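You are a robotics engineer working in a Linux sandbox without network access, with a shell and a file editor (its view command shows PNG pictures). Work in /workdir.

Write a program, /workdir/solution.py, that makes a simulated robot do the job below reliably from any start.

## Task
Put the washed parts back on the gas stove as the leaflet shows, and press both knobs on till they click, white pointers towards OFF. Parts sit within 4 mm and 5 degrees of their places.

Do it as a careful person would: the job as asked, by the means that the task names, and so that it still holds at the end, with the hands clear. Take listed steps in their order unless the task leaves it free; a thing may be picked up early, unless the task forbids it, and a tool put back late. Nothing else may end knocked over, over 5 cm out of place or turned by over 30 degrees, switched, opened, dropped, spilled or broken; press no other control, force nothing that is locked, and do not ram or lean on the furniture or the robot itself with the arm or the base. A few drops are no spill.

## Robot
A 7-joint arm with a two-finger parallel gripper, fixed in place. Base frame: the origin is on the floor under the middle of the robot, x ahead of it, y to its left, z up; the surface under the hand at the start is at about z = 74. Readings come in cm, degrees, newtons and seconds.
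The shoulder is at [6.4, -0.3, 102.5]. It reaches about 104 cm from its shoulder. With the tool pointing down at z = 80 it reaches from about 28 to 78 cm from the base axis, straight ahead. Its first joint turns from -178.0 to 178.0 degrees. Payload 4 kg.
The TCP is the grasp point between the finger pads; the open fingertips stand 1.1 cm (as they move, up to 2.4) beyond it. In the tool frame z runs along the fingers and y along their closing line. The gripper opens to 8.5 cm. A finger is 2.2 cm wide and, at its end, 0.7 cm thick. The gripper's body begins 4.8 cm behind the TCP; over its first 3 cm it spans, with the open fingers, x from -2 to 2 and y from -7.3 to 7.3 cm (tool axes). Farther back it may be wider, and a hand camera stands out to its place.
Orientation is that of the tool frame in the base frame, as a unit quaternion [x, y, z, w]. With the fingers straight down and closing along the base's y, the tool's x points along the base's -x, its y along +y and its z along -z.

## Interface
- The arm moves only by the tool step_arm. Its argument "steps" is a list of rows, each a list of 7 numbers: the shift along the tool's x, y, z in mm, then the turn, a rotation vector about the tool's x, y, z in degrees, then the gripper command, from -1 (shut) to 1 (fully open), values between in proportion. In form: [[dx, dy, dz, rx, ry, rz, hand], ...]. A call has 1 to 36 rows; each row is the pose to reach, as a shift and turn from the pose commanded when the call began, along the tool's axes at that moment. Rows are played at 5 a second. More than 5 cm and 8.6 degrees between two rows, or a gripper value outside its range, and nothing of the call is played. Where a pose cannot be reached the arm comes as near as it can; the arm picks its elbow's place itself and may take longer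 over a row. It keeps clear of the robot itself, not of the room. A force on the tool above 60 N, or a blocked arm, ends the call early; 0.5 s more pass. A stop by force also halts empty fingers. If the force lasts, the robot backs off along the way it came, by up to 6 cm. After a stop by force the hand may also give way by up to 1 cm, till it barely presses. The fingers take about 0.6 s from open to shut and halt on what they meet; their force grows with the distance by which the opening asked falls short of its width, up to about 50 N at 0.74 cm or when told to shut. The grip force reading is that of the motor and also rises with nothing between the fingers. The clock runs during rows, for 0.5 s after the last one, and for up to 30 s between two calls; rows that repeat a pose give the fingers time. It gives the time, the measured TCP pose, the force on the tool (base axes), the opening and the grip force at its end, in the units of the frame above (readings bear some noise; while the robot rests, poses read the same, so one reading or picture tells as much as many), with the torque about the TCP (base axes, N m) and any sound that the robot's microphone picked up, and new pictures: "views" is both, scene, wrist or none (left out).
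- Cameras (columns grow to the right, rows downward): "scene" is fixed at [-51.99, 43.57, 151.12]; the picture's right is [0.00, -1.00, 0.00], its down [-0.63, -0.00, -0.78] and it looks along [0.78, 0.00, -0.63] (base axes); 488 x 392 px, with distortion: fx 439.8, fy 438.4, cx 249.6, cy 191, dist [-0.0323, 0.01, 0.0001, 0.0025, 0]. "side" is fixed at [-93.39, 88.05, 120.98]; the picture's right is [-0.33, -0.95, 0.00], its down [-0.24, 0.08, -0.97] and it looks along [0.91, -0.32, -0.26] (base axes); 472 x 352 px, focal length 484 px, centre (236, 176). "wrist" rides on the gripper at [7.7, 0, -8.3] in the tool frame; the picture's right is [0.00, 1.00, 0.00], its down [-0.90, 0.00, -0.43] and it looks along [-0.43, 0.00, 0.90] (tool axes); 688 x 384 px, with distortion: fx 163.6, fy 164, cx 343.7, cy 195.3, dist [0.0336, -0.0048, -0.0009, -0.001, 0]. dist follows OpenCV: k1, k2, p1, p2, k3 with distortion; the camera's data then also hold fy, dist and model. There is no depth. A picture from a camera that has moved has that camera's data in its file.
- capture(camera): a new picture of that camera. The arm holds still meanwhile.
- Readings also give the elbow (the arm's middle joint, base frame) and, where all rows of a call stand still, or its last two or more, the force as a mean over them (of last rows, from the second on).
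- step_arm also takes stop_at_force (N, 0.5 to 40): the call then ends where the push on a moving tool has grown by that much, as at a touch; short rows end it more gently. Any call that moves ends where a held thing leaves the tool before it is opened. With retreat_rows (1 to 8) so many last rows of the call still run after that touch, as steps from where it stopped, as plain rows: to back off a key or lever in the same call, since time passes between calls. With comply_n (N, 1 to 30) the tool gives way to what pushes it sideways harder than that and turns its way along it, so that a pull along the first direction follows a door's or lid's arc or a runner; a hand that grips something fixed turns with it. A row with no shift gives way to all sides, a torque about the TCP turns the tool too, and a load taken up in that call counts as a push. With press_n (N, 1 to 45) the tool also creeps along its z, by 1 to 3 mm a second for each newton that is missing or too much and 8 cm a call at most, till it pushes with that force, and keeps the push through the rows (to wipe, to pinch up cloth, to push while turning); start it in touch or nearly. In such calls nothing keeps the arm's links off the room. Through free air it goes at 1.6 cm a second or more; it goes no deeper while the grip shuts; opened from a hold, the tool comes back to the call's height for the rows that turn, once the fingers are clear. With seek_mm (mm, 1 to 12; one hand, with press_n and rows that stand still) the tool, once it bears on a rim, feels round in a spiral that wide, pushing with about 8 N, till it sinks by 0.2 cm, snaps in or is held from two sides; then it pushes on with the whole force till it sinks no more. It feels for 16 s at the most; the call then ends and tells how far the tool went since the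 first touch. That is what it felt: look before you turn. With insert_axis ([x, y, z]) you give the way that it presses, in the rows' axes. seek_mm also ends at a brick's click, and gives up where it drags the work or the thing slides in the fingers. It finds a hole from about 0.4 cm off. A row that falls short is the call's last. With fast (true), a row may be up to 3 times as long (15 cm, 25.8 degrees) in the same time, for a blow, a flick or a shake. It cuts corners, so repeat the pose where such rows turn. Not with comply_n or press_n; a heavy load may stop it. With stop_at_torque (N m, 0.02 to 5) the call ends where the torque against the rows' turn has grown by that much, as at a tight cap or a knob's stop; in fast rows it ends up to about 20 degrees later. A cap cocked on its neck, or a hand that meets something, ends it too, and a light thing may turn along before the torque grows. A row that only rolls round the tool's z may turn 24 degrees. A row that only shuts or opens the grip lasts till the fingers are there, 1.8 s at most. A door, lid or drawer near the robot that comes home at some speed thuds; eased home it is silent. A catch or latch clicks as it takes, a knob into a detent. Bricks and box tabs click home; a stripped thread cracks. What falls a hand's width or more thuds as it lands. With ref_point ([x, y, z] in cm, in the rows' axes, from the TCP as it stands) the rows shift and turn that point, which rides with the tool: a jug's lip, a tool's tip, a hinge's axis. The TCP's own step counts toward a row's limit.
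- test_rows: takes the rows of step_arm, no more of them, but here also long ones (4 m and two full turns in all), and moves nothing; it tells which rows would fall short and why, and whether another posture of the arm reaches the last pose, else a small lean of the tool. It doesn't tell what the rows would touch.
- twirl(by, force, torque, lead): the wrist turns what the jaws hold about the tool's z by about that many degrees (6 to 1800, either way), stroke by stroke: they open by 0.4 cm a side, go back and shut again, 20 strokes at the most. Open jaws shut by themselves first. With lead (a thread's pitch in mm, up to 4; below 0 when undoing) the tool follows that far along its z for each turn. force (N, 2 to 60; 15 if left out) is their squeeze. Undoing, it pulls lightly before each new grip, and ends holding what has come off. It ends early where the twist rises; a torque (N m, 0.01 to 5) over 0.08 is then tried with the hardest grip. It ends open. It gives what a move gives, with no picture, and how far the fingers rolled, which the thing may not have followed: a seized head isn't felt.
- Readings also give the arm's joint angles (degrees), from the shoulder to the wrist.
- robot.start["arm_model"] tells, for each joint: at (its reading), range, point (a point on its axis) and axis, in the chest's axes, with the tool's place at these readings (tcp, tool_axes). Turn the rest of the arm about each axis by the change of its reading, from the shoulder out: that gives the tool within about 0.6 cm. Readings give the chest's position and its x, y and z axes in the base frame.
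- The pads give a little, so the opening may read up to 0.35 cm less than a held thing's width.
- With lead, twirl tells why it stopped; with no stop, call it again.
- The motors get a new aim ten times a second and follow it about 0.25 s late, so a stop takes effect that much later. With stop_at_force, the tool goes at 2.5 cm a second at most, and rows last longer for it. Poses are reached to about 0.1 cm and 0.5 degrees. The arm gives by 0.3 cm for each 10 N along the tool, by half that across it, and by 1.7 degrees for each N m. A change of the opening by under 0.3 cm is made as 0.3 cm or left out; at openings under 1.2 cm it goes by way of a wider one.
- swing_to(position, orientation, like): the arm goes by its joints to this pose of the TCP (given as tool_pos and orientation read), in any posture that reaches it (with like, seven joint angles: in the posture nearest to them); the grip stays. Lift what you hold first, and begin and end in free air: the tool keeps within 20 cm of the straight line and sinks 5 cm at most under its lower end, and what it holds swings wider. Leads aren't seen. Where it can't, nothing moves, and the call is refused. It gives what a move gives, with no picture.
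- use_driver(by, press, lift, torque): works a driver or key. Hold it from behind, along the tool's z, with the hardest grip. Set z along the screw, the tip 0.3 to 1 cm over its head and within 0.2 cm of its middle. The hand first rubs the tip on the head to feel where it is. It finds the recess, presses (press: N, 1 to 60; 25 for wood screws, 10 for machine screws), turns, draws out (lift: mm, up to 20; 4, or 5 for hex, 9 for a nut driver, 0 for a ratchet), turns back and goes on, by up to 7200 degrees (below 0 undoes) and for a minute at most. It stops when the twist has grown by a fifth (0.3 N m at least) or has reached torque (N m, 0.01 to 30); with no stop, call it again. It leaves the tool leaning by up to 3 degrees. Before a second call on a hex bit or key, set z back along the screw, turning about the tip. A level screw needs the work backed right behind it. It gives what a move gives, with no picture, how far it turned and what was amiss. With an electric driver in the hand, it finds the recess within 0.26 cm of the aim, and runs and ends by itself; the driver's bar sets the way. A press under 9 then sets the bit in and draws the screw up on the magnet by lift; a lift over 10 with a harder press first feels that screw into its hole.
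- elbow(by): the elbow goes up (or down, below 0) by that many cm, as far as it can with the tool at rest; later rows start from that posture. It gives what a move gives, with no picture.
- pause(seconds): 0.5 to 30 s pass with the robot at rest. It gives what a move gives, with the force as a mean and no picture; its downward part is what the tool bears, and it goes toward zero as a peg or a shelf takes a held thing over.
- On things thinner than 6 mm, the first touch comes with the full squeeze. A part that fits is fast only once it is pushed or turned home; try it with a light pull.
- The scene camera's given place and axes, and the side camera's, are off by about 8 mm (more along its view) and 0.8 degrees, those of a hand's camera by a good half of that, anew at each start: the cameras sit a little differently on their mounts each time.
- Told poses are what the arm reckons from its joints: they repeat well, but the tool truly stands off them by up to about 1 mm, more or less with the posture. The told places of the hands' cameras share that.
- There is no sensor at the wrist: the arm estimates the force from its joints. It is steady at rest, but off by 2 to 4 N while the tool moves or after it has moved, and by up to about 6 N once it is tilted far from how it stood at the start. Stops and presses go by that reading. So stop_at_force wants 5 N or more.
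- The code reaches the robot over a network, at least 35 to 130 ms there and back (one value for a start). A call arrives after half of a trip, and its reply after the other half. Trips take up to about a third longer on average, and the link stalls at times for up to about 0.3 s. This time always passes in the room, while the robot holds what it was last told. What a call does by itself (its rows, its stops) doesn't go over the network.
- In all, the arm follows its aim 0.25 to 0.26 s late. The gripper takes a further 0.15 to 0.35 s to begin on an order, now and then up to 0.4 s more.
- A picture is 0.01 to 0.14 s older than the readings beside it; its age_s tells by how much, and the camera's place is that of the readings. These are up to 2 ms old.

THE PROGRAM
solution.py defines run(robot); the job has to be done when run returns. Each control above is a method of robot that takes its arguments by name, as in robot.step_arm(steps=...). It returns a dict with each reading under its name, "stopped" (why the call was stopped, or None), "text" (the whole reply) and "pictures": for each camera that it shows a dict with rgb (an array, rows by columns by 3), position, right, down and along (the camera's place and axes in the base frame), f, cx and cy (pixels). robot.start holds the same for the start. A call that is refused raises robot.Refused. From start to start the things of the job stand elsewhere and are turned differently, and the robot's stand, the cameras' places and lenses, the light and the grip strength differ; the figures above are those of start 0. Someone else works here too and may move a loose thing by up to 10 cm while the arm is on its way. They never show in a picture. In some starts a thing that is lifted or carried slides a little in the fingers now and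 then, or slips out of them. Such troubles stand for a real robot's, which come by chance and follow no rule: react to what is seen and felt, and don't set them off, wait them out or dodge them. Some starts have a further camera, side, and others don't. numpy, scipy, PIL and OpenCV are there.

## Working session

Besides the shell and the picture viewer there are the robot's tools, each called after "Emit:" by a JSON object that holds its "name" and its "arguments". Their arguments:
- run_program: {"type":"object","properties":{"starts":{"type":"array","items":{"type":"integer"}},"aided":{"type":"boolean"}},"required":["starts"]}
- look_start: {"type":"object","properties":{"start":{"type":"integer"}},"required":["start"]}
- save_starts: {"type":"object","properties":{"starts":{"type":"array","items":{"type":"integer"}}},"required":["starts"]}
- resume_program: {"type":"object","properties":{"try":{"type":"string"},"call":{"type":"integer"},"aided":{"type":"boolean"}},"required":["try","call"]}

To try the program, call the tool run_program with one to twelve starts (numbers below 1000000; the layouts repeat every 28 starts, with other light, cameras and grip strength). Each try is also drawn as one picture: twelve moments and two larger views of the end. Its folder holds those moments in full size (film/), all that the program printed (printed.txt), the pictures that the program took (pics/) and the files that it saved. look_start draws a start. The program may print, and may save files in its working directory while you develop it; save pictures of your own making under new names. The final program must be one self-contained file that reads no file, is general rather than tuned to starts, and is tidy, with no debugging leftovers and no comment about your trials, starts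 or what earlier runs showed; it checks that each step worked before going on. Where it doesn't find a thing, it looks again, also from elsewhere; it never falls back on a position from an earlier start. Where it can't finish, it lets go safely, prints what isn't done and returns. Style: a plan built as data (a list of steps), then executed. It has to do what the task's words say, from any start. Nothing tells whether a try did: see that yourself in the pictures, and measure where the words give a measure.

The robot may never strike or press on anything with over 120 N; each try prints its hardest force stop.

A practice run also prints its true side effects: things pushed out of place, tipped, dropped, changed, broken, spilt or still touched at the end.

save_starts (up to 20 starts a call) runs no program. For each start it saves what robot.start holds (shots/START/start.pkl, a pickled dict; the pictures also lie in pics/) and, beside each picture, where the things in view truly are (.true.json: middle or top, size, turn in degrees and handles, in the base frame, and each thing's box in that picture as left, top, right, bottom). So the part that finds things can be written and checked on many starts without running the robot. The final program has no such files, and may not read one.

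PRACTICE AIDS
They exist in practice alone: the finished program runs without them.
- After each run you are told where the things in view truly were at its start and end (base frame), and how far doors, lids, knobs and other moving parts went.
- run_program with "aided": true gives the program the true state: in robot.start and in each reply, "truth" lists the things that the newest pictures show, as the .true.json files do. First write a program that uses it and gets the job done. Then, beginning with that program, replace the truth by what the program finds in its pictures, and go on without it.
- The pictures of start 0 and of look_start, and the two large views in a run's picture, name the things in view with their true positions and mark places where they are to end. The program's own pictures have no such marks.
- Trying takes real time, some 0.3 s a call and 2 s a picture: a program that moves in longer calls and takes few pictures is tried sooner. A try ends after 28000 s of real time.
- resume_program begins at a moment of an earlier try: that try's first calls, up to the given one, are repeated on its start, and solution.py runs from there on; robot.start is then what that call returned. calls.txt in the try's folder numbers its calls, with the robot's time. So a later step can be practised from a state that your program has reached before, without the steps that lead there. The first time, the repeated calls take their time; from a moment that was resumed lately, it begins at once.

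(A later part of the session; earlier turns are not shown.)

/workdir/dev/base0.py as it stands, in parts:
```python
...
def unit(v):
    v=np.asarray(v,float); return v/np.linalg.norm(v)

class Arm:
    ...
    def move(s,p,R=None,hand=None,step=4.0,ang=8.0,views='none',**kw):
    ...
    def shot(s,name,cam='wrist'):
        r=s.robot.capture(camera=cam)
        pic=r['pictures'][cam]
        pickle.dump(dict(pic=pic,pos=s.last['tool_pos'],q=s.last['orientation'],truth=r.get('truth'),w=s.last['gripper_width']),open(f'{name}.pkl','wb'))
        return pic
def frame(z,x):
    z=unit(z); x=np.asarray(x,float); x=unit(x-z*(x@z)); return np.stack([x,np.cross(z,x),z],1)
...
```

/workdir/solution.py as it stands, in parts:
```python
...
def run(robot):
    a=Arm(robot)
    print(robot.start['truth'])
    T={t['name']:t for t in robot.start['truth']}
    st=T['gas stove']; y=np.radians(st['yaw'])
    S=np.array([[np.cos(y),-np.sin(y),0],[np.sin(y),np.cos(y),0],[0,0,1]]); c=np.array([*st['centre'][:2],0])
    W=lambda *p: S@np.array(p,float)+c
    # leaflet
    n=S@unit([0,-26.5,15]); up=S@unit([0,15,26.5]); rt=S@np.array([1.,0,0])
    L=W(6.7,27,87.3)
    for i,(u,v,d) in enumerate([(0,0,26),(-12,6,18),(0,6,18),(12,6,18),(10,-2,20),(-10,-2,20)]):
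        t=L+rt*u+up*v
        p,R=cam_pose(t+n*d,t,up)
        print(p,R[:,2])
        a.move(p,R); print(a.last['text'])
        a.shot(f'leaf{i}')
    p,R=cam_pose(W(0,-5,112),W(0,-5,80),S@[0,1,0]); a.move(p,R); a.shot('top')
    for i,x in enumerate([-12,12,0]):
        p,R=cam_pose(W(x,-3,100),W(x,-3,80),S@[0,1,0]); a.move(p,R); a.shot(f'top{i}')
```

View /workdir/pics/a.png

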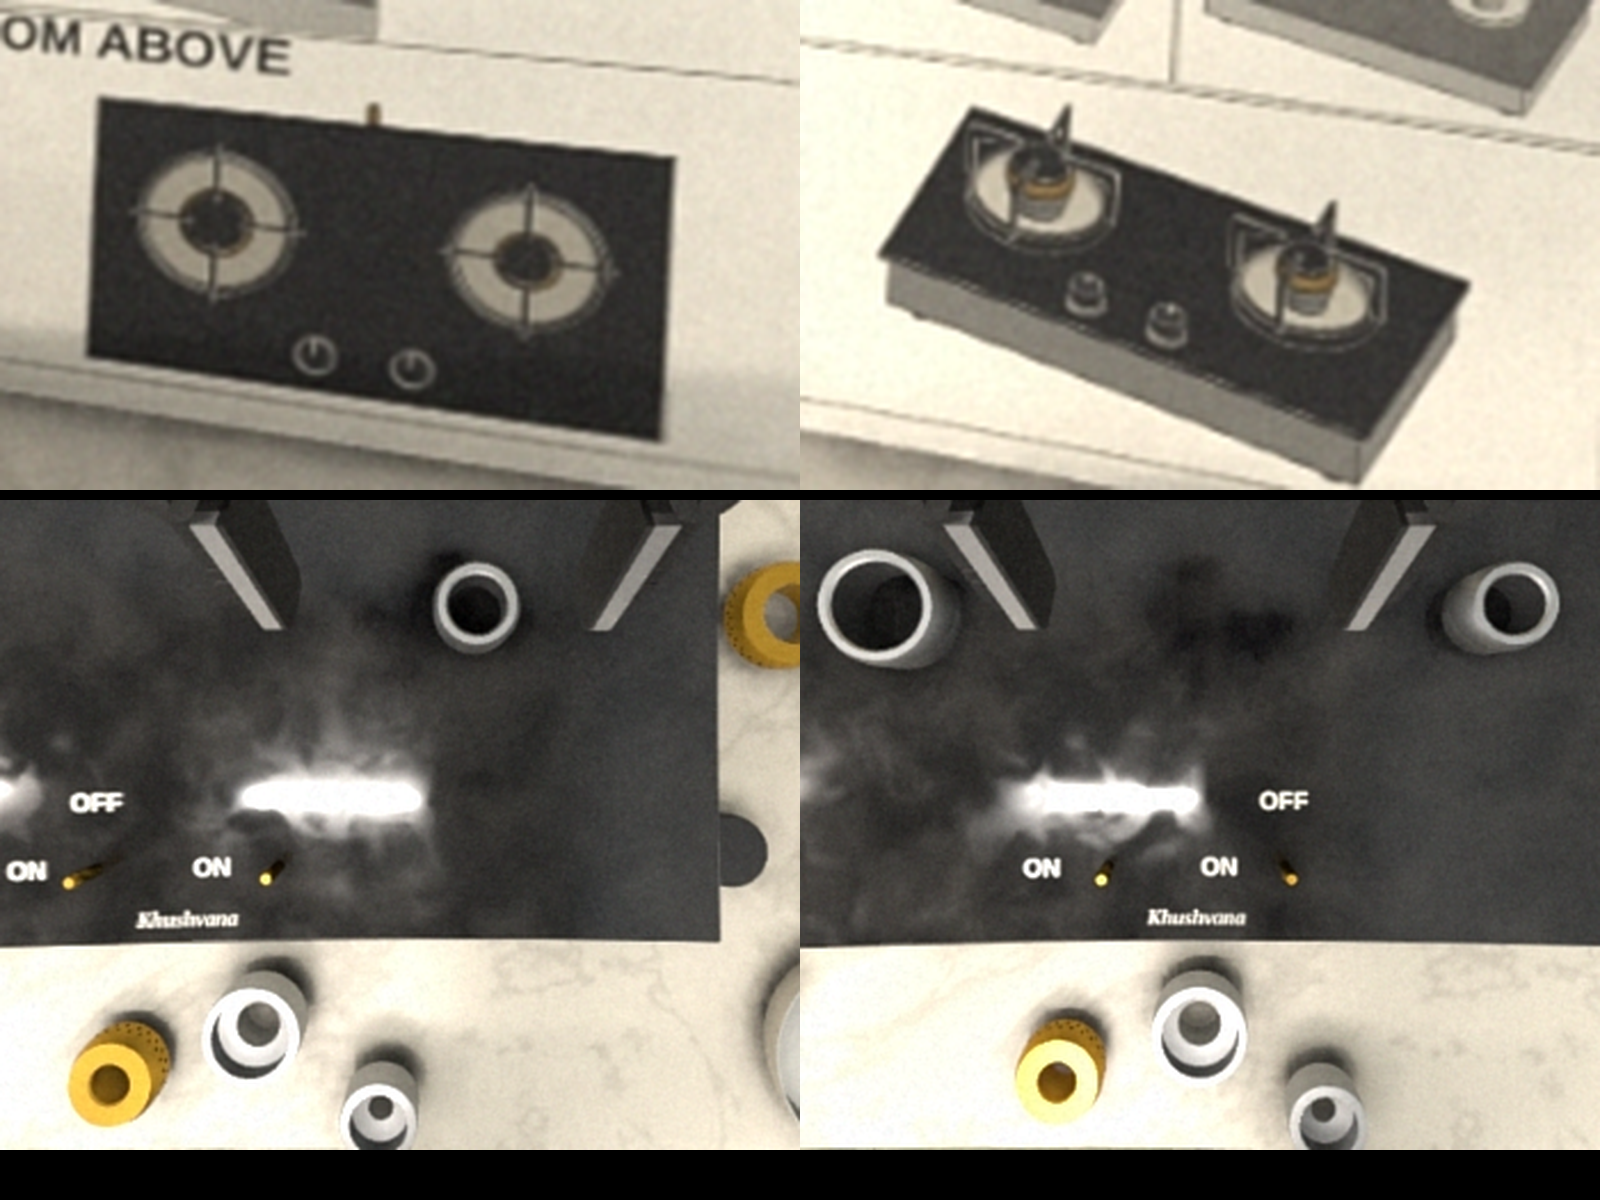

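```bash
cd /workdir; cat dev/base0.py > solution.py; cat >> solution.py <<'E'
def run(robot):
    a=Arm(robot)
    T={t['name']:t for t in robot.start['truth']}
    st=T['gas stove']; y=np.radians(st['yaw'])
    S=np.array([[np.cos(y),-np.sin(y),0],[np.sin(y),np.cos(y),0],[0,0,1]]); c=np.array([*st['centre'][:2],0])
    W=lambda *p: S@np.array(p,float)+c
    a.move([45,0,100],frame([0,0,-1],[0,1,0]))
    for t in robot.start['truth']:
        n=t['name']
        if n in('gas stove','leaflet'): continue
        p=np.array(t['centre']); r=unit([p[0]-6,p[1],0]); dist=np.hypot(p[0]-6,p[1])
        name=n.replace(' ','_')+str(int(p[1]))
        tang=np.cross([0,0,1],r)
        tilt=np.radians(0 if dist<66 else 30)
        z=np.array([0,0,-1])*np.cos(tilt)+r*np.sin(tilt)
        R=frame(z,r if dist>50 else tang)
        top=t['foot_top_z'][1]
        g=np.array([p[0],p[1],top+4])+R[:,0]*[1,1,0]*-3
        a.move([*a.p[:2],92]); a.move([*g[:2],92],R); a.move(g); a.shot(name+'_a')
        # from the side
        g2=g+R[:,1]*9; g2[2]=top+4
        loc=S.T@(g2-c)
        if not (abs(loc[0])<33 and abs(loc[1])<21):
            a.move(g2); a.shot(name+'_b')
    a.move([*a.p[:2],95])
    for nm,x,yy in [('sl',-14,1),('ss',14,1),('sp',0,-9)]:
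        R=frame([0,0,-1],S@[1,0,0])
        a.move(W(x-4,yy,95),R); a.move(W(x-4,yy,87)); a.shot(nm+'_a'); a.move(W(x-4,yy-9,86)); a.shot(nm+'_b'); a.move(W(x-4,yy,95))
E
```

```text
(no output)
```

Emit:
{"name": "run_program", "arguments": {"starts": [4], "aided": true}}

```text
start 4: the program ran to its end; ended at 67 s after 78 calls; force stops 0; side effects: none; picture: runs/005_start4/film.png
truly, at the start (base frame, cm): gas stove middle [61.8, 1.6, 78.8], turned -89.0 degrees; large drip tray middle [38.2, -38.8, 74.8], turned -89.0 degrees; large burner cup middle [38.4, 5.1, 75.2], turned -76.0 degrees; large brass burner ring middle [37.2, -12.6, 74.9], turned -101.0 degrees; large burner cap middle [38.2, 30.0, 74.8], turned 114.0 degrees; large pan support middle [67.2, 42.1, 77.4], turned 91.0 degrees; small drip tray middle [39.1, 43.7, 74.8], turned 166.0 degrees; small burner cup middle [40.4, -2.9, 75.2], turned -95.0 degrees; small brass burner ring middle [37.4, 17.5, 74.9], turned -105.0 degrees; small burner cap middle [37.6, -21.5, 74.8], turned -136.0 degrees; small pan support middle [64.4, -41.7, 77.4], turned 108.0 degrees; stove knob middle [54.9, 50.9, 75.1], turned 91.0 degrees; stove knob middle [49.9, -48.6, 75.1], turned -68.0 degrees
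truly, at the end (base frame, cm): gas stove middle [61.8, 1.6, 78.8], turned -89.0 degrees; large drip tray middle [38.2, -38.8, 74.8], turned -89.0 degrees; large burner cup middle [38.4, 5.1, 75.2], turned -76.0 degrees; large brass burner ring middle [37.2, -12.6, 74.9], turned -101.0 degrees; large burner cap middle [38.2, 30.0, 74.8], turned 114.0 degrees; large pan support middle [67.2, 42.1, 77.4], turned 91.0 degrees; small drip tray middle [39.1, 43.7, 74.8], turned 166.0 degrees; small burner cup middle [40.4, -2.9, 75.2], turned -95.0 degrees; small brass burner ring middle [37.4, 17.5, 74.9], turned -105.0 degrees; small burner cap middle [37.6, -21.5, 74.8], turned -136.0 degrees; small pan support middle [64.4, -41.7, 77.4], turned 108.0 degrees; stove knob middle [54.9, 50.9, 75.1], turned 91.0 degrees; stove knob middle [49.9, -48.6, 75.1], turned -68.0 degrees
 z of: [0.0, -360.0]
chest position: [0.0, -0.0, 102.48]
chest axes: [[1.0, 0.0, 0.0], [0.0, 1.0, 0.0], [0.0, 0.0, 1.0]]
stop None 33.236150788107366 time: 64.8
tool_pos: [39.59, -24.87, 91.38]
orientation: [0.796, 0.604, 0.044, 0.026]
force: [0.0, -2.4, 0.4]
ft_torque: [0.12, -0.24, 0.02]
gripper_width: 8.51
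grasp_force: 0.0
joint angles: [4.0, 79.5, 120.9, 109.3, -73.9, 117.4, -175.1]
elbow: [47.51, 1.4, 109.6]
out of reach, approached as far as the arm can: row 1 (row 1: joint 6, 7 at its end (1 is at the shoulder); short by 1.5 cm and 8.0 degrees)
joints allow a turn about the tool's z of: [0.0, -360.0]
chest position: [0.0, -0.0, 102.48]
chest axes: [[1.0, 0.0, 0.0], [0.0, 1.0, 0.0], [0.0, 0.0, 1.0]]
stop None 32.1788123523372 time: 65.6
tool_pos: [39.91, -23.78, 91.14]
orientation: [0.793, 0.607, 0.045, 0.025]
force: [1.2, -2.9, -0.7]
ft_torque: [0.38, 0.06, 0.05]
gripper_width: 8.51
grasp_force: 0.0
joint angles: [5.6, 79.7, 121.0, 110.3, -73.6, 117.3, -175.3]
elbow: [47.41, 2.61, 109.38]
out of reach, approached as far as the arm can: row 1 (row 1: joint 6, 7 at its end (1 is at the shoulder); short by 2.6 cm and 0.0 degrees)
joints allow a turn about the tool's z of: [0.0, -360.0]
chest position: [0.0, -0.0, 102.48]
chest axes: [[1.0, 0.0, 0.0], [0.0, 1.0, 0.0], [0.0, 0.0, 1.0]]
stop None 27.308296925604417 time: 66.5
tool_pos: [39.95, -21.35, 90.69]
orientation: [0.791, 0.61, 0.044, 0.029]
force: [-1.2, 0.0, -1.4]
ft_torque: [0.13, -0.34, 0.06]
gripper_width: 8.51
grasp_force: 0.0
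joint angles: [9.5, 80.3, 122.0, 113.5, -72.6, 116.8, -175.3]
elbow: [47.2, 5.31, 109.09]
out of reach, approached as far as the arm can: row 1 (row 1: joint 6, 7 at its end (1 is at the shoulder); short by 1.3 cm and 0.0 degrees)
joints allow a turn about the tool's z of: [0.0, -360.0]
chest position: [0.0, -0.0, 102.48]
chest axes: [[1.0, 0.0, 0.0], [0.0, 1.0, 0.0], [0.0, 0.0, 1.0]]
stop None 29.63564151713053 time: 67.4
tool_pos: [40.06, -21.01, 90.76]
orientation: [0.791, 0.61, 0.048, 0.03]
force: [-0.6, -2.2, -1.2]
ft_torque: [0.42, -0.11, -0.06]
gripper_width: 8.51
grasp_force: 0.0
joint angles: [9.8, 80.0, 122.0, 113.9, -72.6, 116.9, -175.4]
elbow: [47.21, 5.61, 109.19]
out of reach, approached as far as the arm can: row 1 (row 1: joint 6, 7 at its end (1 is at the shoulder); short by 3.4 cm and 0.0 degrees)
joints allow a turn about the tool's z of: [0.0, -360.0]
chest position: [0.0, -0.0, 102.48]
chest axes: [[1.0, 0.0, 0.0], [0.0, 1.0, 0.0], [0.0, 0.0, 1.0]]
```

```bash
cd /workdir; grep -n "stop\|joint angles" runs/005_start4/printed.txt | head -12; cat > dev/mont.py <<'E'
import sys,glob,pickle
from PIL import Image,ImageDraw
def mont(ims,names,out,cols=3,scale=1):
    w,h=ims[0].size; w=int(w*scale);h=int(h*scale)
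    W=Image.new('RGB',(cols*w,((len(ims)+cols-1)//cols)*h))
    for i,(im,n) in enumerate(zip(ims,names)):
        im=im.resize((w,h),Image.LANCZOS); ImageDraw.Draw(im).text((3,3),n,fill=(255,0,0))
        W.paste(im,((i%cols)*w,(i//cols)*h))
    W.save(out)
if __name__=='__main__':
    fs=sys.argv[3:]
    ims=[Image.fromarray(pickle.load(open(f,'rb'))['pic']['rgb']) if f.endswith('pkl') else Image.open(f).convert('RGB') for f in fs]
    mont(ims,[f.split('/')[-1] for f in fs],'/workdir/pics/a.png',int(sys.argv[1]),float(sys.argv[2]))
E
python3 dev/mont.py 3 0.9 $(ls -tr runs/005_start4/*.pkl | head -15)
```

```text
1:stop None 3.722969245105308 time: 3.0
8:joint angles: [40.0, 67.1, 125.9, 99.9, -57.7, 117.5, -175.3]
14:stop None 32.001977835124485 time: 5.2
21:joint angles: [35.1, 80.5, 124.4, 111.2, -66.6, 117.4, -175.3]
27:stop None 1.3123351715245517 time: 14.8
34:joint angles: [46.2, 80.8, 130.1, 120.6, -58.8, 117.5, -175.2]
40:stop None 3.9760949993016443 time: 16.7
47:joint angles: [46.8, 90.9, 124.6, 127.1, -68.6, 117.5, -175.5]
53:stop None 6.721489656753246 time: 19.3
60:joint angles: [28.9, 80.3, 130.2, 121.6, -58.2, 117.3, -175.0]
66:stop None 23.24571139746859 time: 24.2
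73:joint angles: [52.9, 80.4, 130.1, 120.8, -58.4, 117.4, -175.3]
```

View /workdir/pics/a.png

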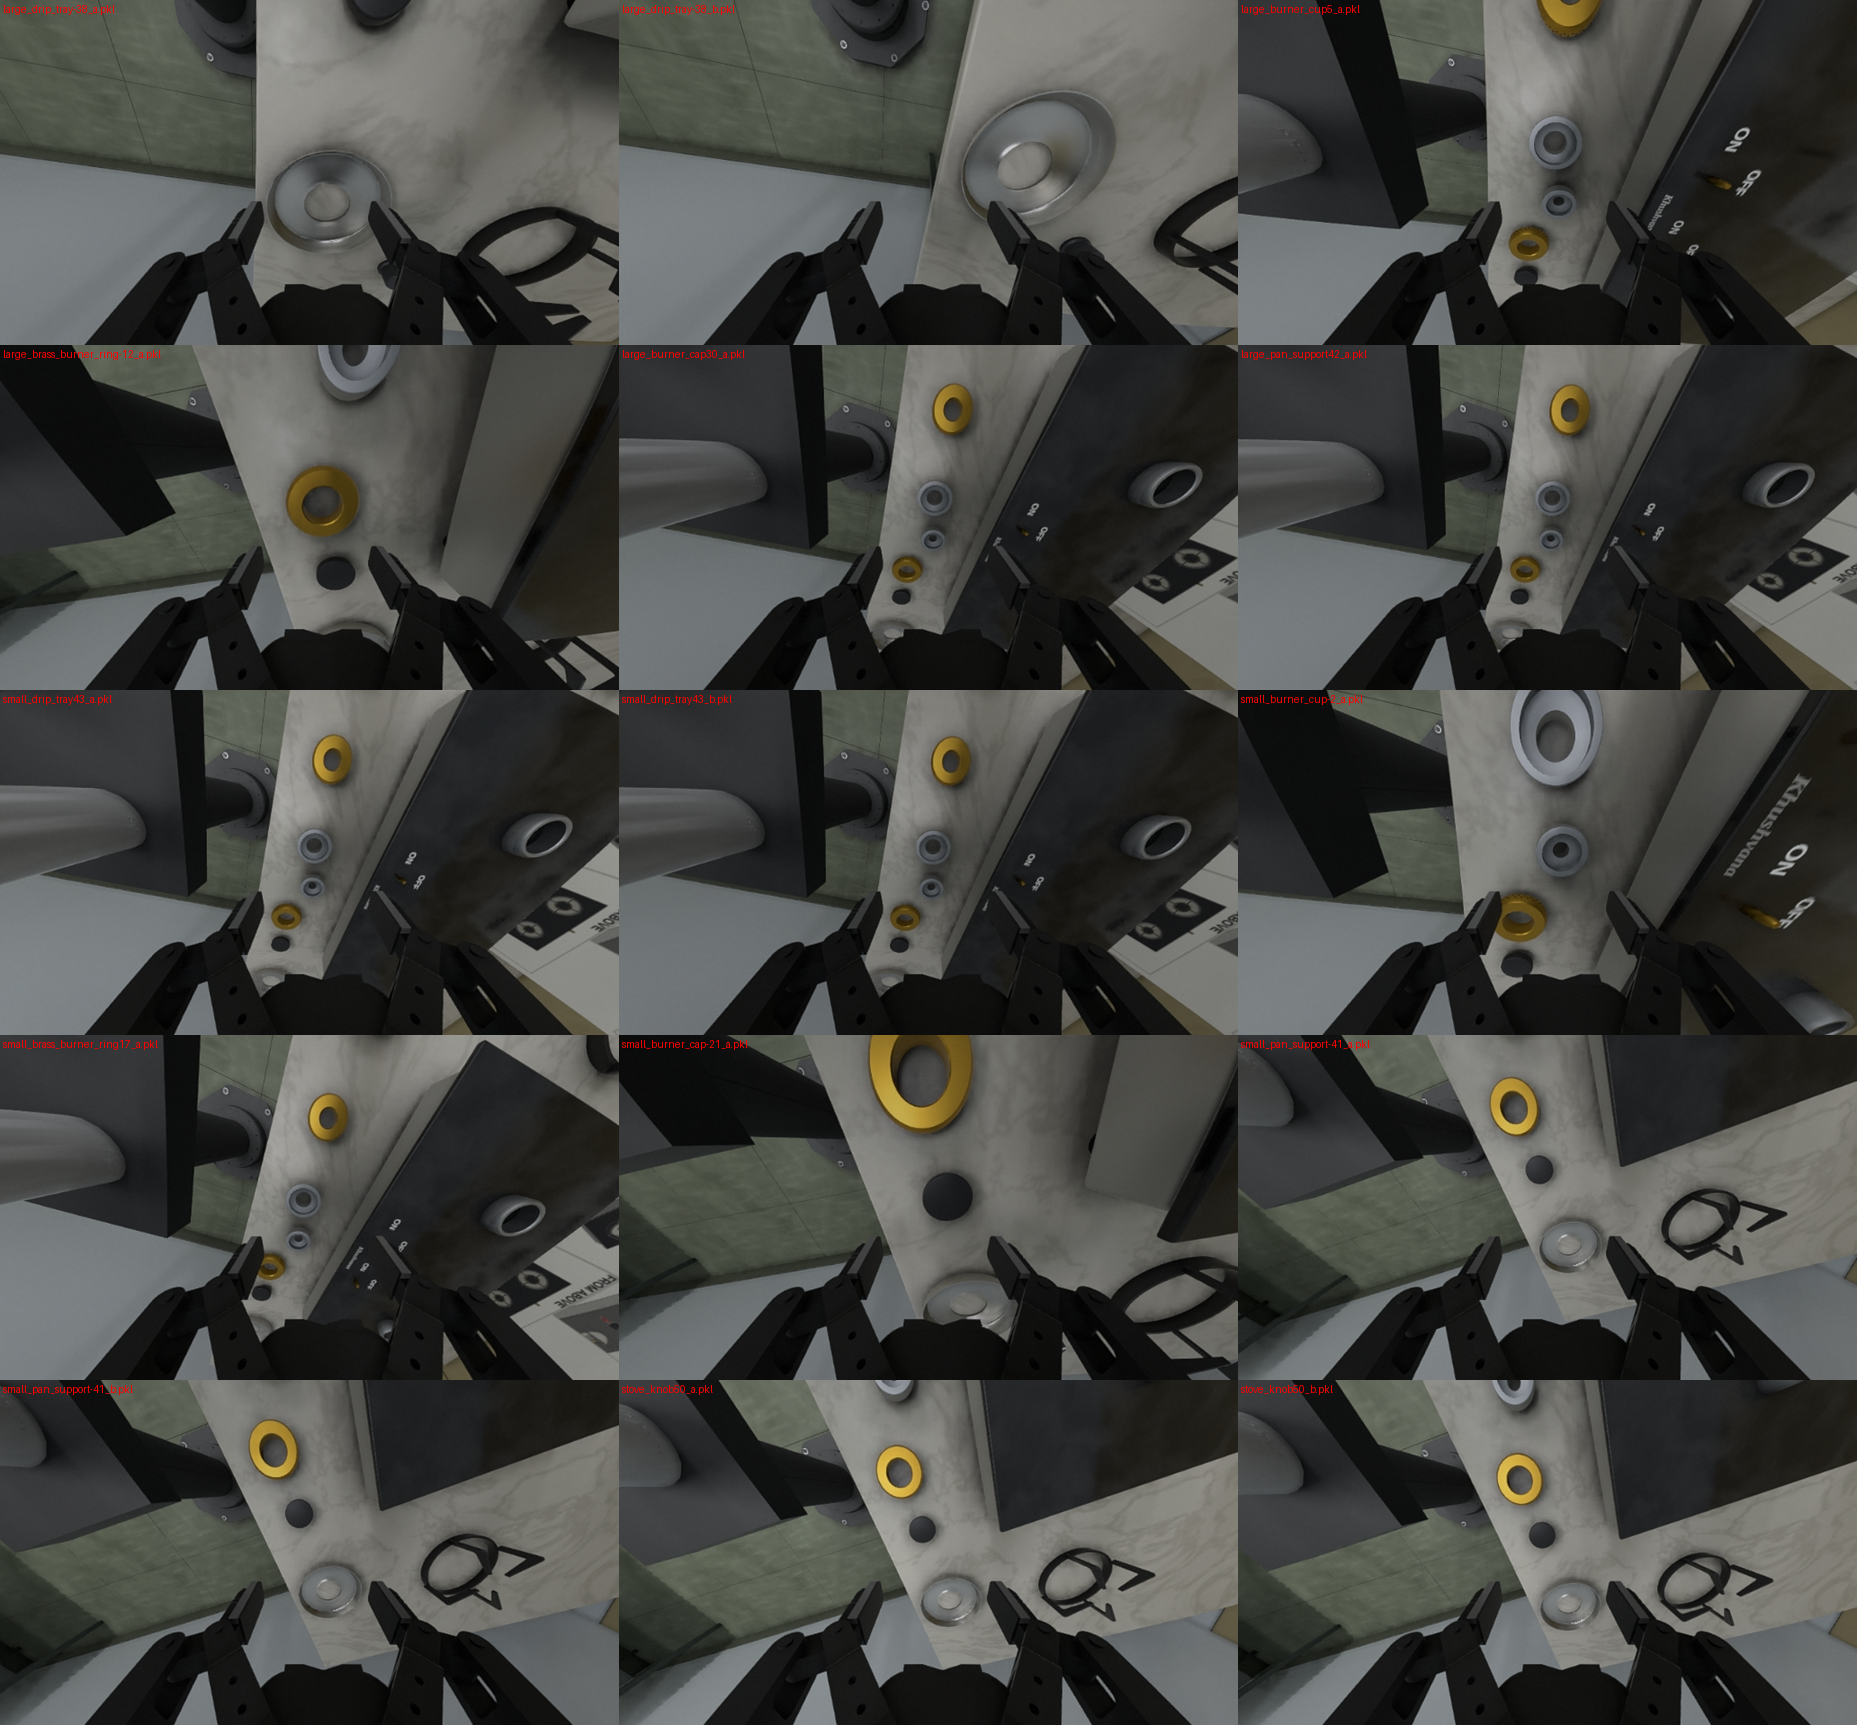

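View /workdir/runs/005_start4/film.png

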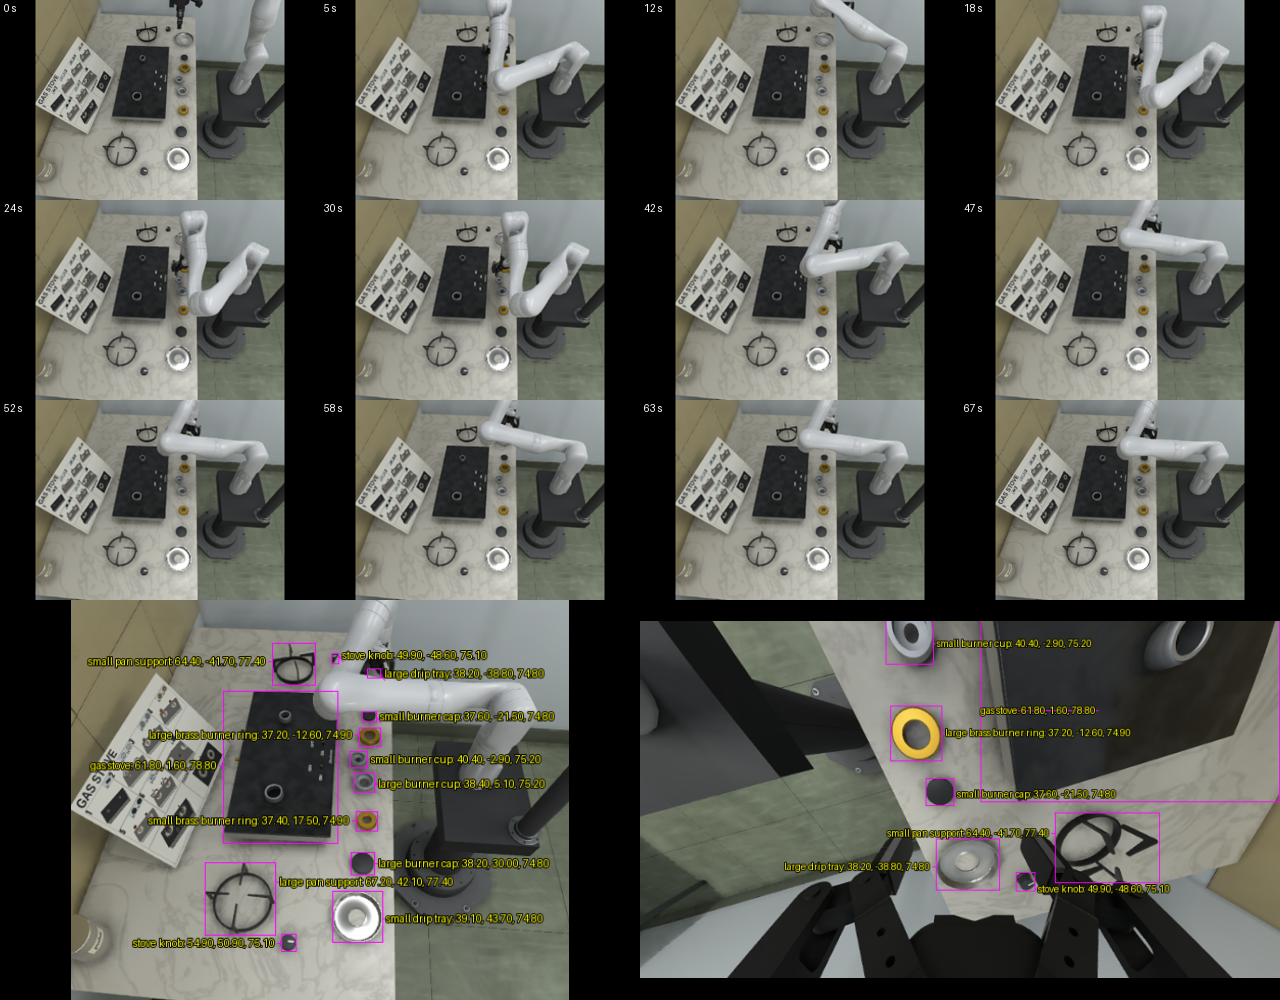

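```bash
cd /workdir; cat > dev/base1.py <<'E'
import numpy as np, cv2, pickle
from scipy.spatial.transform import Rotation as Rot
UP=np.array([0,0,1.]); SH=np.array([6,0,102.5]); L1,L2,L3=42.1,31.4,30.95
def unit(v):
    v=np.asarray(v,float); return v/np.linalg.norm(v)
def wrap(a): return (a+180)%360-180
def heading(a): a=np.radians(a); return np.array([np.cos(a),np.sin(a),0])
def bearing(v): return np.degrees(np.arctan2(v[1],v[0]))
def turn(axis,deg): return Rot.from_rotvec(np.asarray(axis,float)*np.radians(deg)).as_matrix()
def frame(z,x):
    z=unit(z); x=np.asarray(x,float); x=unit(x-z*(x@z)); return np.stack([x,np.cross(z,x),z],1)
def down(yaw,lean=0):
    return frame(-UP,heading(yaw))@turn([0,1,0],lean)
def posture(p,R):
    w=p-L3*R[:,2]-SH; d=np.linalg.norm(w)
    if not abs(L1-L2)<d<L1+L2: return None
    j1=bearing(w); j4=180-np.degrees(np.arccos((L1*L1+L2*L2-d*d)/(2*L1*L2)))
    j2=90-np.degrees(np.arcsin(w[2]/d)+np.arccos((L1*L1+d*d-L2*L2)/(2*L1*d)))
    s=np.radians(j2+j4); h=heading(j1); f=h*np.sin(s)+UP*np.cos(s); side=np.cross(UP,h); z=R[:,2]
    j6=np.degrees(np.arccos(np.clip(f@z,-1,1))); ax=unit(np.cross(f,z))
    j5=np.degrees(np.arctan2(np.cross(ax,side)@f,ax@side))
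    if abs(j5)>120: j5,j6,ax=wrap(j5+180),-j6,-ax
    x0=np.cross(z,ax)
    j7=np.degrees(np.arctan2(np.cross(R[:,0],x0)@z,x0@R[:,0]))
    return np.array([j1,j2,0,j4,j5,j6,j7])
def polar(p,R):
    az=bearing(p-SH); L=turn(UP,-az)@R; ax=np.cross(-UP,L[:,2]); s=np.linalg.norm(ax)
    t=ax*(np.degrees(np.arctan2(s,-L[2,2]))/s if s>1e-9 else 0)
    roll=bearing(turn(-t,1)@L[:,0])
    j=posture(p,R)
    if j is not None: roll=j[6]+wrap(roll-j[6])
    return np.array([az,np.hypot(*(p-SH)[:2]),p[2],t[0],t[1],roll])
def unpolar(v):
    return np.array([*(SH+v[1]*heading(v[0]))[:2],v[2]]),turn(UP,v[0])@turn([v[3],v[4],0],1)@down(v[5])
class Arm:
    def __init__(s,robot):
        s.robot=robot; s.last=robot.start; s.sync(); s.hand=1.0; s.n=0
    def sync(s):
        s.p=np.array(s.last['tool_pos'],float); s.R=Rot.from_quat(s.last['orientation']).as_matrix()
    def play(s,poses,views='none',**kw):
        for k in range(0,len(poses),36):
            ch=poses[k:k+36]
            rows=[[float(x) for x in (*(10*s.R.T@(p-s.p)),*Rot.from_matrix(s.R.T@R).as_rotvec(degrees=True),s.hand)] for p,R in ch]
            s.last=s.robot.step_arm(steps=rows,views=views,**kw)
            s.p,s.R=ch[-1]
            err=np.linalg.norm(s.p-s.last['tool_pos'])
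            if s.last['stopped'] or err>1:
                print('stop',s.last['stopped'],round(err,2),s.last['tool_pos'],s.last['force'],s.last['joint angles'],[l for l in s.last['text'].split('\n') if 'reach' in l]); s.sync(); return False
        return True
    def line(s,p,R=None,step=4.,**kw):
        R=s.R if R is None else R; p=np.asarray(p,float); w=Rot.from_matrix(s.R.T@R).as_rotvec(degrees=True)
        n=max(1,int(np.ceil(max(np.linalg.norm(p-s.p)/step,np.linalg.norm(w)/8))))
        return s.play([(s.p+(p-s.p)*i/n,s.R@turn(w,i/n)) for i in range(1,n+1)],**kw)
    def arc(s,p,R=None,**kw):
        R=s.R if R is None else R; p=np.asarray(p,float)
        a,b=polar(s.p,s.R),polar(p,R)
        P=[unpolar(a+(b-a)*t) for t in np.linspace(0,1,21)]
        dl=max(np.linalg.norm(u[0]-v[0]) for u,v in zip(P,P[1:]))*20; da=max(Rot.from_matrix(u[1].T@v[1]).magnitude() for u,v in zip(P,P[1:]))*20*57.3
        n=max(1,int(np.ceil(max(dl/4.5,da/8))))
        return s.play([unpolar(a+(b-a)*i/n) for i in range(1,n+1)],**kw)
    def swing(s,p,R):
        p=np.asarray(p,float)
        s.last=s.robot.swing_to(position=[float(x) for x in p],orientation=[float(x) for x in Rot.from_matrix(R).as_quat()],like=[float(x) for x in posture(p,R)])
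        s.sync(); print('swing',s.last['joint angles'],posture(p,R).round(),s.p,p)
    def grip(s,w):
        s.hand=float(np.clip(w/8.5*2-1,-1,1)); s.play([(s.p,s.R)])
    def shot(s,name,cam='wrist'):
        r=s.robot.capture(camera=cam)
        pic=r['pictures'][cam]
        pickle.dump(dict(pic=pic,pos=s.last['tool_pos'],q=s.last['orientation'],truth=r.get('truth'),w=s.last['gripper_width']),open(f'{name}.pkl','wb'))
        return pic
def ext(w): return 1.1+np.sqrt(5.715**2-(w/2-.5)**2)-4.31
E
cat dev/base1.py > solution.py; cat >> solution.py <<'E'
def run(robot):
    a=Arm(robot)
    T={t['name']:t for t in robot.start['truth']}
    st=T['gas stove']; yaw=st['yaw']
    a.swing([48,0,100],down(0))
    cam=robot.start['pictures']['scene']; C=cam['position']; al=cam['along']
    # finger reach
    for w in (8.5,6,3.5,0):
        a.arc([50,34,85],down(0)); a.grip(w); a.line([50,34,77.5]); a.line([50,34,74.5],step=.2,stop_at_force=6)
        print('touch',w,a.last['gripper_width'],a.last['tool_pos'],a.last['force'],ext(w)); a.line([50,34,85])
    a.grip(8.5)
    for n in ['large burner cup','large brass burner ring','large burner cap','stove knob','large drip tray','small pan support']:
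        t=T[n]; p=np.array(t['centre']); name=n.replace(' ','_'); w=t['size'][0]
        R=down(yaw-90+180) ; g=p.copy(); g[2]=74.7+ext(min(w,8)); op=min(w+1.6,8.5)
        if 'knob' in n: R=down(bearing(p-SH))
        if 'tray' in n: R=down(0); g=p+R[:,1]*(w/2-.1)*-1; g[2]=74.5+2.4; op=3
        if 'support' in n:
            hs=[t['yaw']+90*k for k in range(4)]; h=min(hs,key=lambda h:abs(wrap(h-bearing(p-SH)-180)))
            R=down(h+180); g=p+heading(h)*4.6; g[2]=79.4+2.4; op=3
        if 'cap' in n: g[2]=75+ext(w)
        a.arc([*a.p[:2],92]); a.arc([*g[:2],92],R); a.grip(op); a.line(g+UP*4); a.shot(name+'_pre'); a.line(g,step=1); a.shot(name+'_at')
        a.grip(0); print(n,a.last['gripper_width'],a.last['grasp_force'],a.last['force'],a.last['joint angles'],posture(a.p,a.R).round()); a.line([*g[:2],92],step=2); a.shot(name+'_held')
        print(a.robot.pause(seconds=.5)['force'])
        d=24 if w<8 else 36
        q=C+al*d
        a.arc([45,20,110],down(30))
        a.arc(q,frame(-al,UP*-1+al*0)); a.shot(name+'_under','scene')
        a.arc(q,frame(-cam['right'],-al) if 0 else frame(-cam['down'],-al)); a.shot(name+'_side','scene')
        a.arc([45,20,110],down(30))
        a.arc([*g[:2],92],R); a.line(g+UP*.1,step=2); a.grip(op); a.line([*g[:2],92])
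E
python3 - <<'E'
import sys; sys.path.insert(0,'/workdir/dev')
from base1 import *
import pickle
for s in (0,6,17,4):
    d=pickle.load(open(f'/workdir/shots/{s}/start.pkl','rb'))
    print(d['joint angles'],posture(np.array(d['tool_pos']),Rot.from_quat(d['orientation']).as_matrix()).round())
cam=d['pictures']['scene'];C=cam['position']; al=cam['along']; print(C,al,cam['down'],cam['right'])
for dd in (24,36):
  q=C+al*dd
  for z in (-al,-cam['down'],cam['down'],cam['right'],-cam['right']):
    for x in (-al,al,UP,-UP):
      if abs(z@x)<.99:
        R=frame(z,x); j=posture(q,R); print(dd,z.round(1),np.round(x,1),None if j is None else j.round())
E
```

```text
[52.9, 16.6, -1.6, 89.0, 0.6, 74.5, 125.7] [ 54.  17.   0.  89.   0.  74. 126.]
[49.8, 16.1, -0.3, 89.4, 0.1, 74.5, 129.9] [ 50.  16.   0.  89.   0.  74. 130.]
[46.8, 15.5, 1.4, 88.9, -0.3, 75.8, 134.8] [ 46.  16.   0.  89.   0.  76. 134.]
[7.8, 13.3, 39.7, 88.5, -8.6, 81.3, -147.5] [ -23.   12.    0.   87.    0.   81. -157.]
[ 44.23  68.89 171.59] [ 0.0356 -0.5246 -0.8506] [-0.0576  0.8487 -0.5258] [-0.9977 -0.0677  0.    ]
24 [-0.   0.5  0.9] [0. 0. 1.] [ 45.  40.   0.  69.  23. -87. -46.]
24 [-0.   0.5  0.9] [-0. -0. -1.] [ 45.  40.   0.  69.  23. -87. 134.]
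24 [ 0.1 -0.8  0.5] [-0.   0.5  0.9] None
24 [ 0.1 -0.8  0.5] [ 0.  -0.5 -0.9] None
24 [ 0.1 -0.8  0.5] [0. 0. 1.] None
24 [ 0.1 -0.8  0.5] [-0. -0. -1.] None
24 [-0.1  0.8 -0.5] [-0.   0.5  0.9] None
24 [-0.1  0.8 -0.5] [ 0.  -0.5 -0.9] None
24 [-0.1  0.8 -0.5] [0. 0. 1.] None
24 [-0.1  0.8 -0.5] [-0. -0. -1.] None
24 [-1.  -0.1  0. ] [-0.   0.5  0.9] None
24 [-1.  -0.1  0. ] [ 0.  -0.5 -0.9] None
24 [-1.  -0.1  0. ] [0. 0. 1.] None
24 [-1.  -0.1  0. ] [-0. -0. -1.] None
24 [ 1.   0.1 -0. ] [-0.   0.5  0.9] [ 81.  45.   0.   8.  82.  80. -21.]
24 [ 1.   0.1 -0. ] [ 0.  -0.5 -0.9] [ 81.  45.   0.   8.  82.  80. 159.]
24 [ 1.   0.1 -0. ] [0. 0. 1.] [ 81.  45.   0.   8.  82.  80. -52.]
24 [ 1.   0.1 -0. ] [-0. -0. -1.] [ 81.  45.   0.   8.  82.  80. 128.]
36 [-0.   0.5  0.9] [0. 0. 1.] [  40.   42.    0.   86.   26. -106.  -42.]
36 [-0.   0.5  0.9] [-0. -0. -1.] [  40.   42.    0.   86.   26. -106.  138.]
36 [ 0.1 -0.8  0.5] [-0.   0.5  0.9] None
36 [ 0.1 -0.8  0.5] [ 0.  -0.5 -0.9] None
36 [ 0.1 -0.8  0.5] [0. 0. 1.] None
36 [ 0.1 -0.8  0.5] [-0. -0. -1.] None
36 [-0.1  0.8 -0.5] [-0.   0.5  0.9] [ 30.  33.   0.  19. -50.  92.  45.]
36 [-0.1  0.8 -0.5] [ 0.  -0.5 -0.9] [  30.   33.    0.   19.  -50.   92. -135.]
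36 [-0.1  0.8 -0.5] [0. 0. 1.] [ 30.  33.   0.  19. -50.  92.  45.]
36 [-0.1  0.8 -0.5] [-0. -0. -1.] [  30.   33.    0.   19.  -50.   92. -135.]
36 [-1.  -0.1  0. ] [-0.   0.5  0.9] None
36 [-1.  -0.1  0. ] [ 0.  -0.5 -0.9] None
36 [-1.  -0.1  0. ] [0. 0. 1.] None
36 [-1.  -0.1  0. ] [-0. -0. -1.] None
36 [ 1.   0.1 -0. ] [-0.   0.5  0.9] [ 80.  24.   0.  66.  90.  76. -58.]
36 [ 1.   0.1 -0. ] [ 0.  -0.5 -0.9] [ 80.  24.   0.  66.  90.  76. 122.]
36 [ 1.   0.1 -0. ] [0. 0. 1.] [ 80.  24.   0.  66.  90.  76. -90.]
36 [ 1.   0.1 -0. ] [-0. -0. -1.] [80. 24.  0. 66. 90. 76. 90.]
```

```bash
cd /workdir; python3 - <<'E'
s=open('solution.py').read()
i=s.index("        a.arc([45,20,110],down(30))"); j=s.index("        a.arc([*g[:2],92],R); a.line(g+UP*.1")
s=s[:i]+'''        a.arc([45,20,110],down(30))
        a.arc(q,frame(-cam['right'],-al)); a.shot(name+'_side','scene')
        a.line(q,frame(-cam['right']*.6-al,-al+cam['right'])); a.shot(name+'_under','scene')
        a.line(q,frame(-cam['right'],-al))
        a.arc([45,20,110],down(30))
'''+s[j:]
s=s.replace("d=24 if w<8 else 36","d=25 if w<8 else 34")
open('solution.py','w').write(s)
E
```

```text
(no output)
```

Emit:
{"name": "run_program", "arguments": {"starts": [4], "aided": true}}

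```text
start 4: the program ran to its end; ended at 261 s after 154 calls; force stops 0; side effects: none; picture: runs/006_start4/film.png
truly, at the start (base frame, cm): gas stove middle [61.8, 1.6, 78.8], turned -89.0 degrees; large drip tray middle [38.2, -38.8, 74.8], turned -89.0 degrees; large burner cup middle [38.4, 5.1, 75.2], turned -76.0 degrees; large brass burner ring middle [37.2, -12.6, 74.9], turned -101.0 degrees; large burner cap middle [38.2, 30.0, 74.8], turned 114.0 degrees; large pan support middle [67.2, 42.1, 77.4], turned 91.0 degrees; small drip tray middle [39.1, 43.7, 74.8], turned 166.0 degrees; small burner cup middle [40.4, -2.9, 75.2], turned -95.0 degrees; small brass burner ring middle [37.4, 17.5, 74.9], turned -105.0 degrees; small burner cap middle [37.6, -21.5, 74.8], turned -136.0 degrees; small pan support middle [64.4, -41.7, 77.4], turned 108.0 degrees; stove knob middle [54.9, 50.9, 75.1], turned 91.0 degrees; stove knob middle [49.9, -48.6, 75.1], turned -68.0 degrees
truly, at the end (base frame, cm): gas stove middle [61.8, 1.6, 78.8], turned -89.0 degrees; large drip tray middle [38.2, -38.5, 74.8], turned -91.0 degrees; large burner cup middle [38.5, 5.2, 75.2], turned -75.0 degrees; large brass burner ring middle [37.2, -12.5, 74.9], turned -102.0 degrees; large burner cap middle [38.0, 30.1, 74.8], turned 115.0 degrees; large pan support middle [67.2, 42.1, 77.4], turned 91.0 degrees; small drip tray middle [39.1, 43.7, 74.8], turned 166.0 degrees; small burner cup middle [40.4, -2.9, 75.2], turned -95.0 degrees; small brass burner ring middle [37.4, 17.5, 74.9], turned -105.0 degrees; small burner cap middle [37.6, -21.5, 74.8], turned -136.0 degrees; small pan support middle [64.3, -41.7, 77.4], turned 108.0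 degrees; stove knob middle [54.9, 50.9, 75.1], turned 91.0 degrees; stove knob middle [49.9, -48.6, 75.1], turned -66.0 degrees
swing [1.4, 17.6, 2.0, 94.1, -0.6, 68.3, 0.9] [ 0. 18.  0. 94.  0. 68.  0.] [4.8010e+01 3.0000e-02 1.0003e+02] [ 48.   0. 100.]
stop stopped in row 15: the force on the tool changed by as much as was asked; the commanded pose now lies on the row's line, as far along as the tool got 0.61 [50.04, 34.0, 75.11] [-1.1, -1.2, -1.1] [36.7, 52.4, -1.5, 82.4, 1.7, 45.3, -38.8] []
touch 8.5 8.51 [50.04, 34.0, 75.11] [-1.1, -1.2, -1.1] 1.1026239112633052
stop stopped in row 11: the force on the tool changed by as much as was asked; the commanded pose now lies on the row's line, as far along as the tool got 1.41 [50.0, 34.02, 75.91] [1.0, -2.4, 0.4] [36.8, 51.6, -1.3, 82.3, 1.5, 46.2, -38.6] []
touch 6 6.05 [50.0, 34.02, 75.91] [1.0, -2.4, 0.4] 1.9291852467098325
stop stopped in row 9: the force on the tool changed by as much as was asked; the commanded pose now lies on the row's line, as far along as the tool got 1.84 [50.08, 34.0, 76.34] [0.4, -2.6, 0.2] [36.9, 51.2, -1.0, 82.1, 1.2, 46.7, -38.7] []
touch 3.5 3.52 [50.08, 34.0, 76.34] [0.4, -2.6, 0.2] 2.3666230821169902
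stop stopped in row 9: the force on the tool changed by as much as was asked; the commanded pose now lies on the row's line, as far along as the tool got 1.9 [49.93, 33.94, 76.4] [0.0, -1.1, -0.6] [37.1, 51.0, -0.9, 82.4, 1.0, 46.6, -38.3] []
touch 0 0.0 [49.93, 33.94, 76.4] [0.0, -1.1, -0.6] 2.4830857186590825
large burner cup 5.81 39.4 [-0.6, -0.8, -0.6] [9.1, 33.6, 0.4, 128.9, -0.8, 17.6, -7.2] [  9.  34.   0. 129.   0.  17.  -8.]
[0.9, -1.6, -1.5]
large brass burner ring 6.64 39.2 [-0.3, -1.8, -1.2] [-17.6, 34.3, 6.1, 127.7, -11.0, 18.4, 33.9] [-22.  35.   0. 127.   0.  18.  23.]
[0.2, -0.6, -3.3]
large burner cap 5.81 39.2 [-1.3, -1.1, 0.7] [45.4, 40.3, 3.7, 107.3, -4.1, 32.6, -38.2] [ 43.  40.   0. 107.   0.  32. -42.]
[0.4, -1.8, -1.9]
stove knob 3.23 39.5 [-0.1, -1.1, -1.5] [-40.5, 62.7, 19.5, 55.0, -19.2, 64.9, 10.1] [-48.  63.   0.  54.   0.  64.  -0.]
[0.0, -1.9, -0.5]
large drip tray 0.77 39.4 [-0.6, -2.1, 2.6] [-37.8, 41.4, 10.7, 105.2, -11.7, 33.9, 55.5] [-45.  42.   0. 104.   0.  34.  45.]
[-0.8, -1.3, -0.7]
small pan support 0.4 36.6 [0.2, 0.0, -1.3] [-25.0, 64.7, 27.7, 42.7, -25.7, 76.8, -28.2] [-33.  64.   0.  41.   0.  75. -39.]
[-0.9, -2.0, -3.3]
```

```bash
cd /workdir; python3 - <<'E'
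import sys; sys.path.insert(0,'dev')
from mont import *
ims=[];ns=[]
for n in ['large_burner_cup','large_brass_burner_ring','large_burner_cap','stove_knob','large_drip_tray','small_pan_support']:
    for v in ('side','under'):
        im=Image.fromarray(pickle.load(open(f'runs/006_start4/{n}_{v}.pkl','rb'))['pic']['rgb'])
        h=100 if n in('large_drip_tray',) else 140 if 'supp' in n else 75
        ims.append(im.crop((260-h,191-h,260+h,191+h)).resize((480,480),Image.LANCZOS)); ns.append(n+v)
mont(ims,ns,'pics/a.png',4)
ims=[];ns=[]
for n in ['large_burner_cup','large_brass_burner_ring','large_burner_cap','stove_knob','large_drip_tray','small_pan_support']:
    for v in ('pre','held'):
        im=Image.fromarray(pickle.load(open(f'runs/006_start4/{n}_{v}.pkl','rb'))['pic']['rgb'])
        h=150 if n in('large_drip_tray','small_pan_support') else 80
        ims.append(im.crop((344-h,230-h,344+h,230+h)).resize((480,480),Image.LANCZOS)); ns.append(n+v)
mont(ims,ns,'pics/b.png',4)
E
```

```text
(no output)
```

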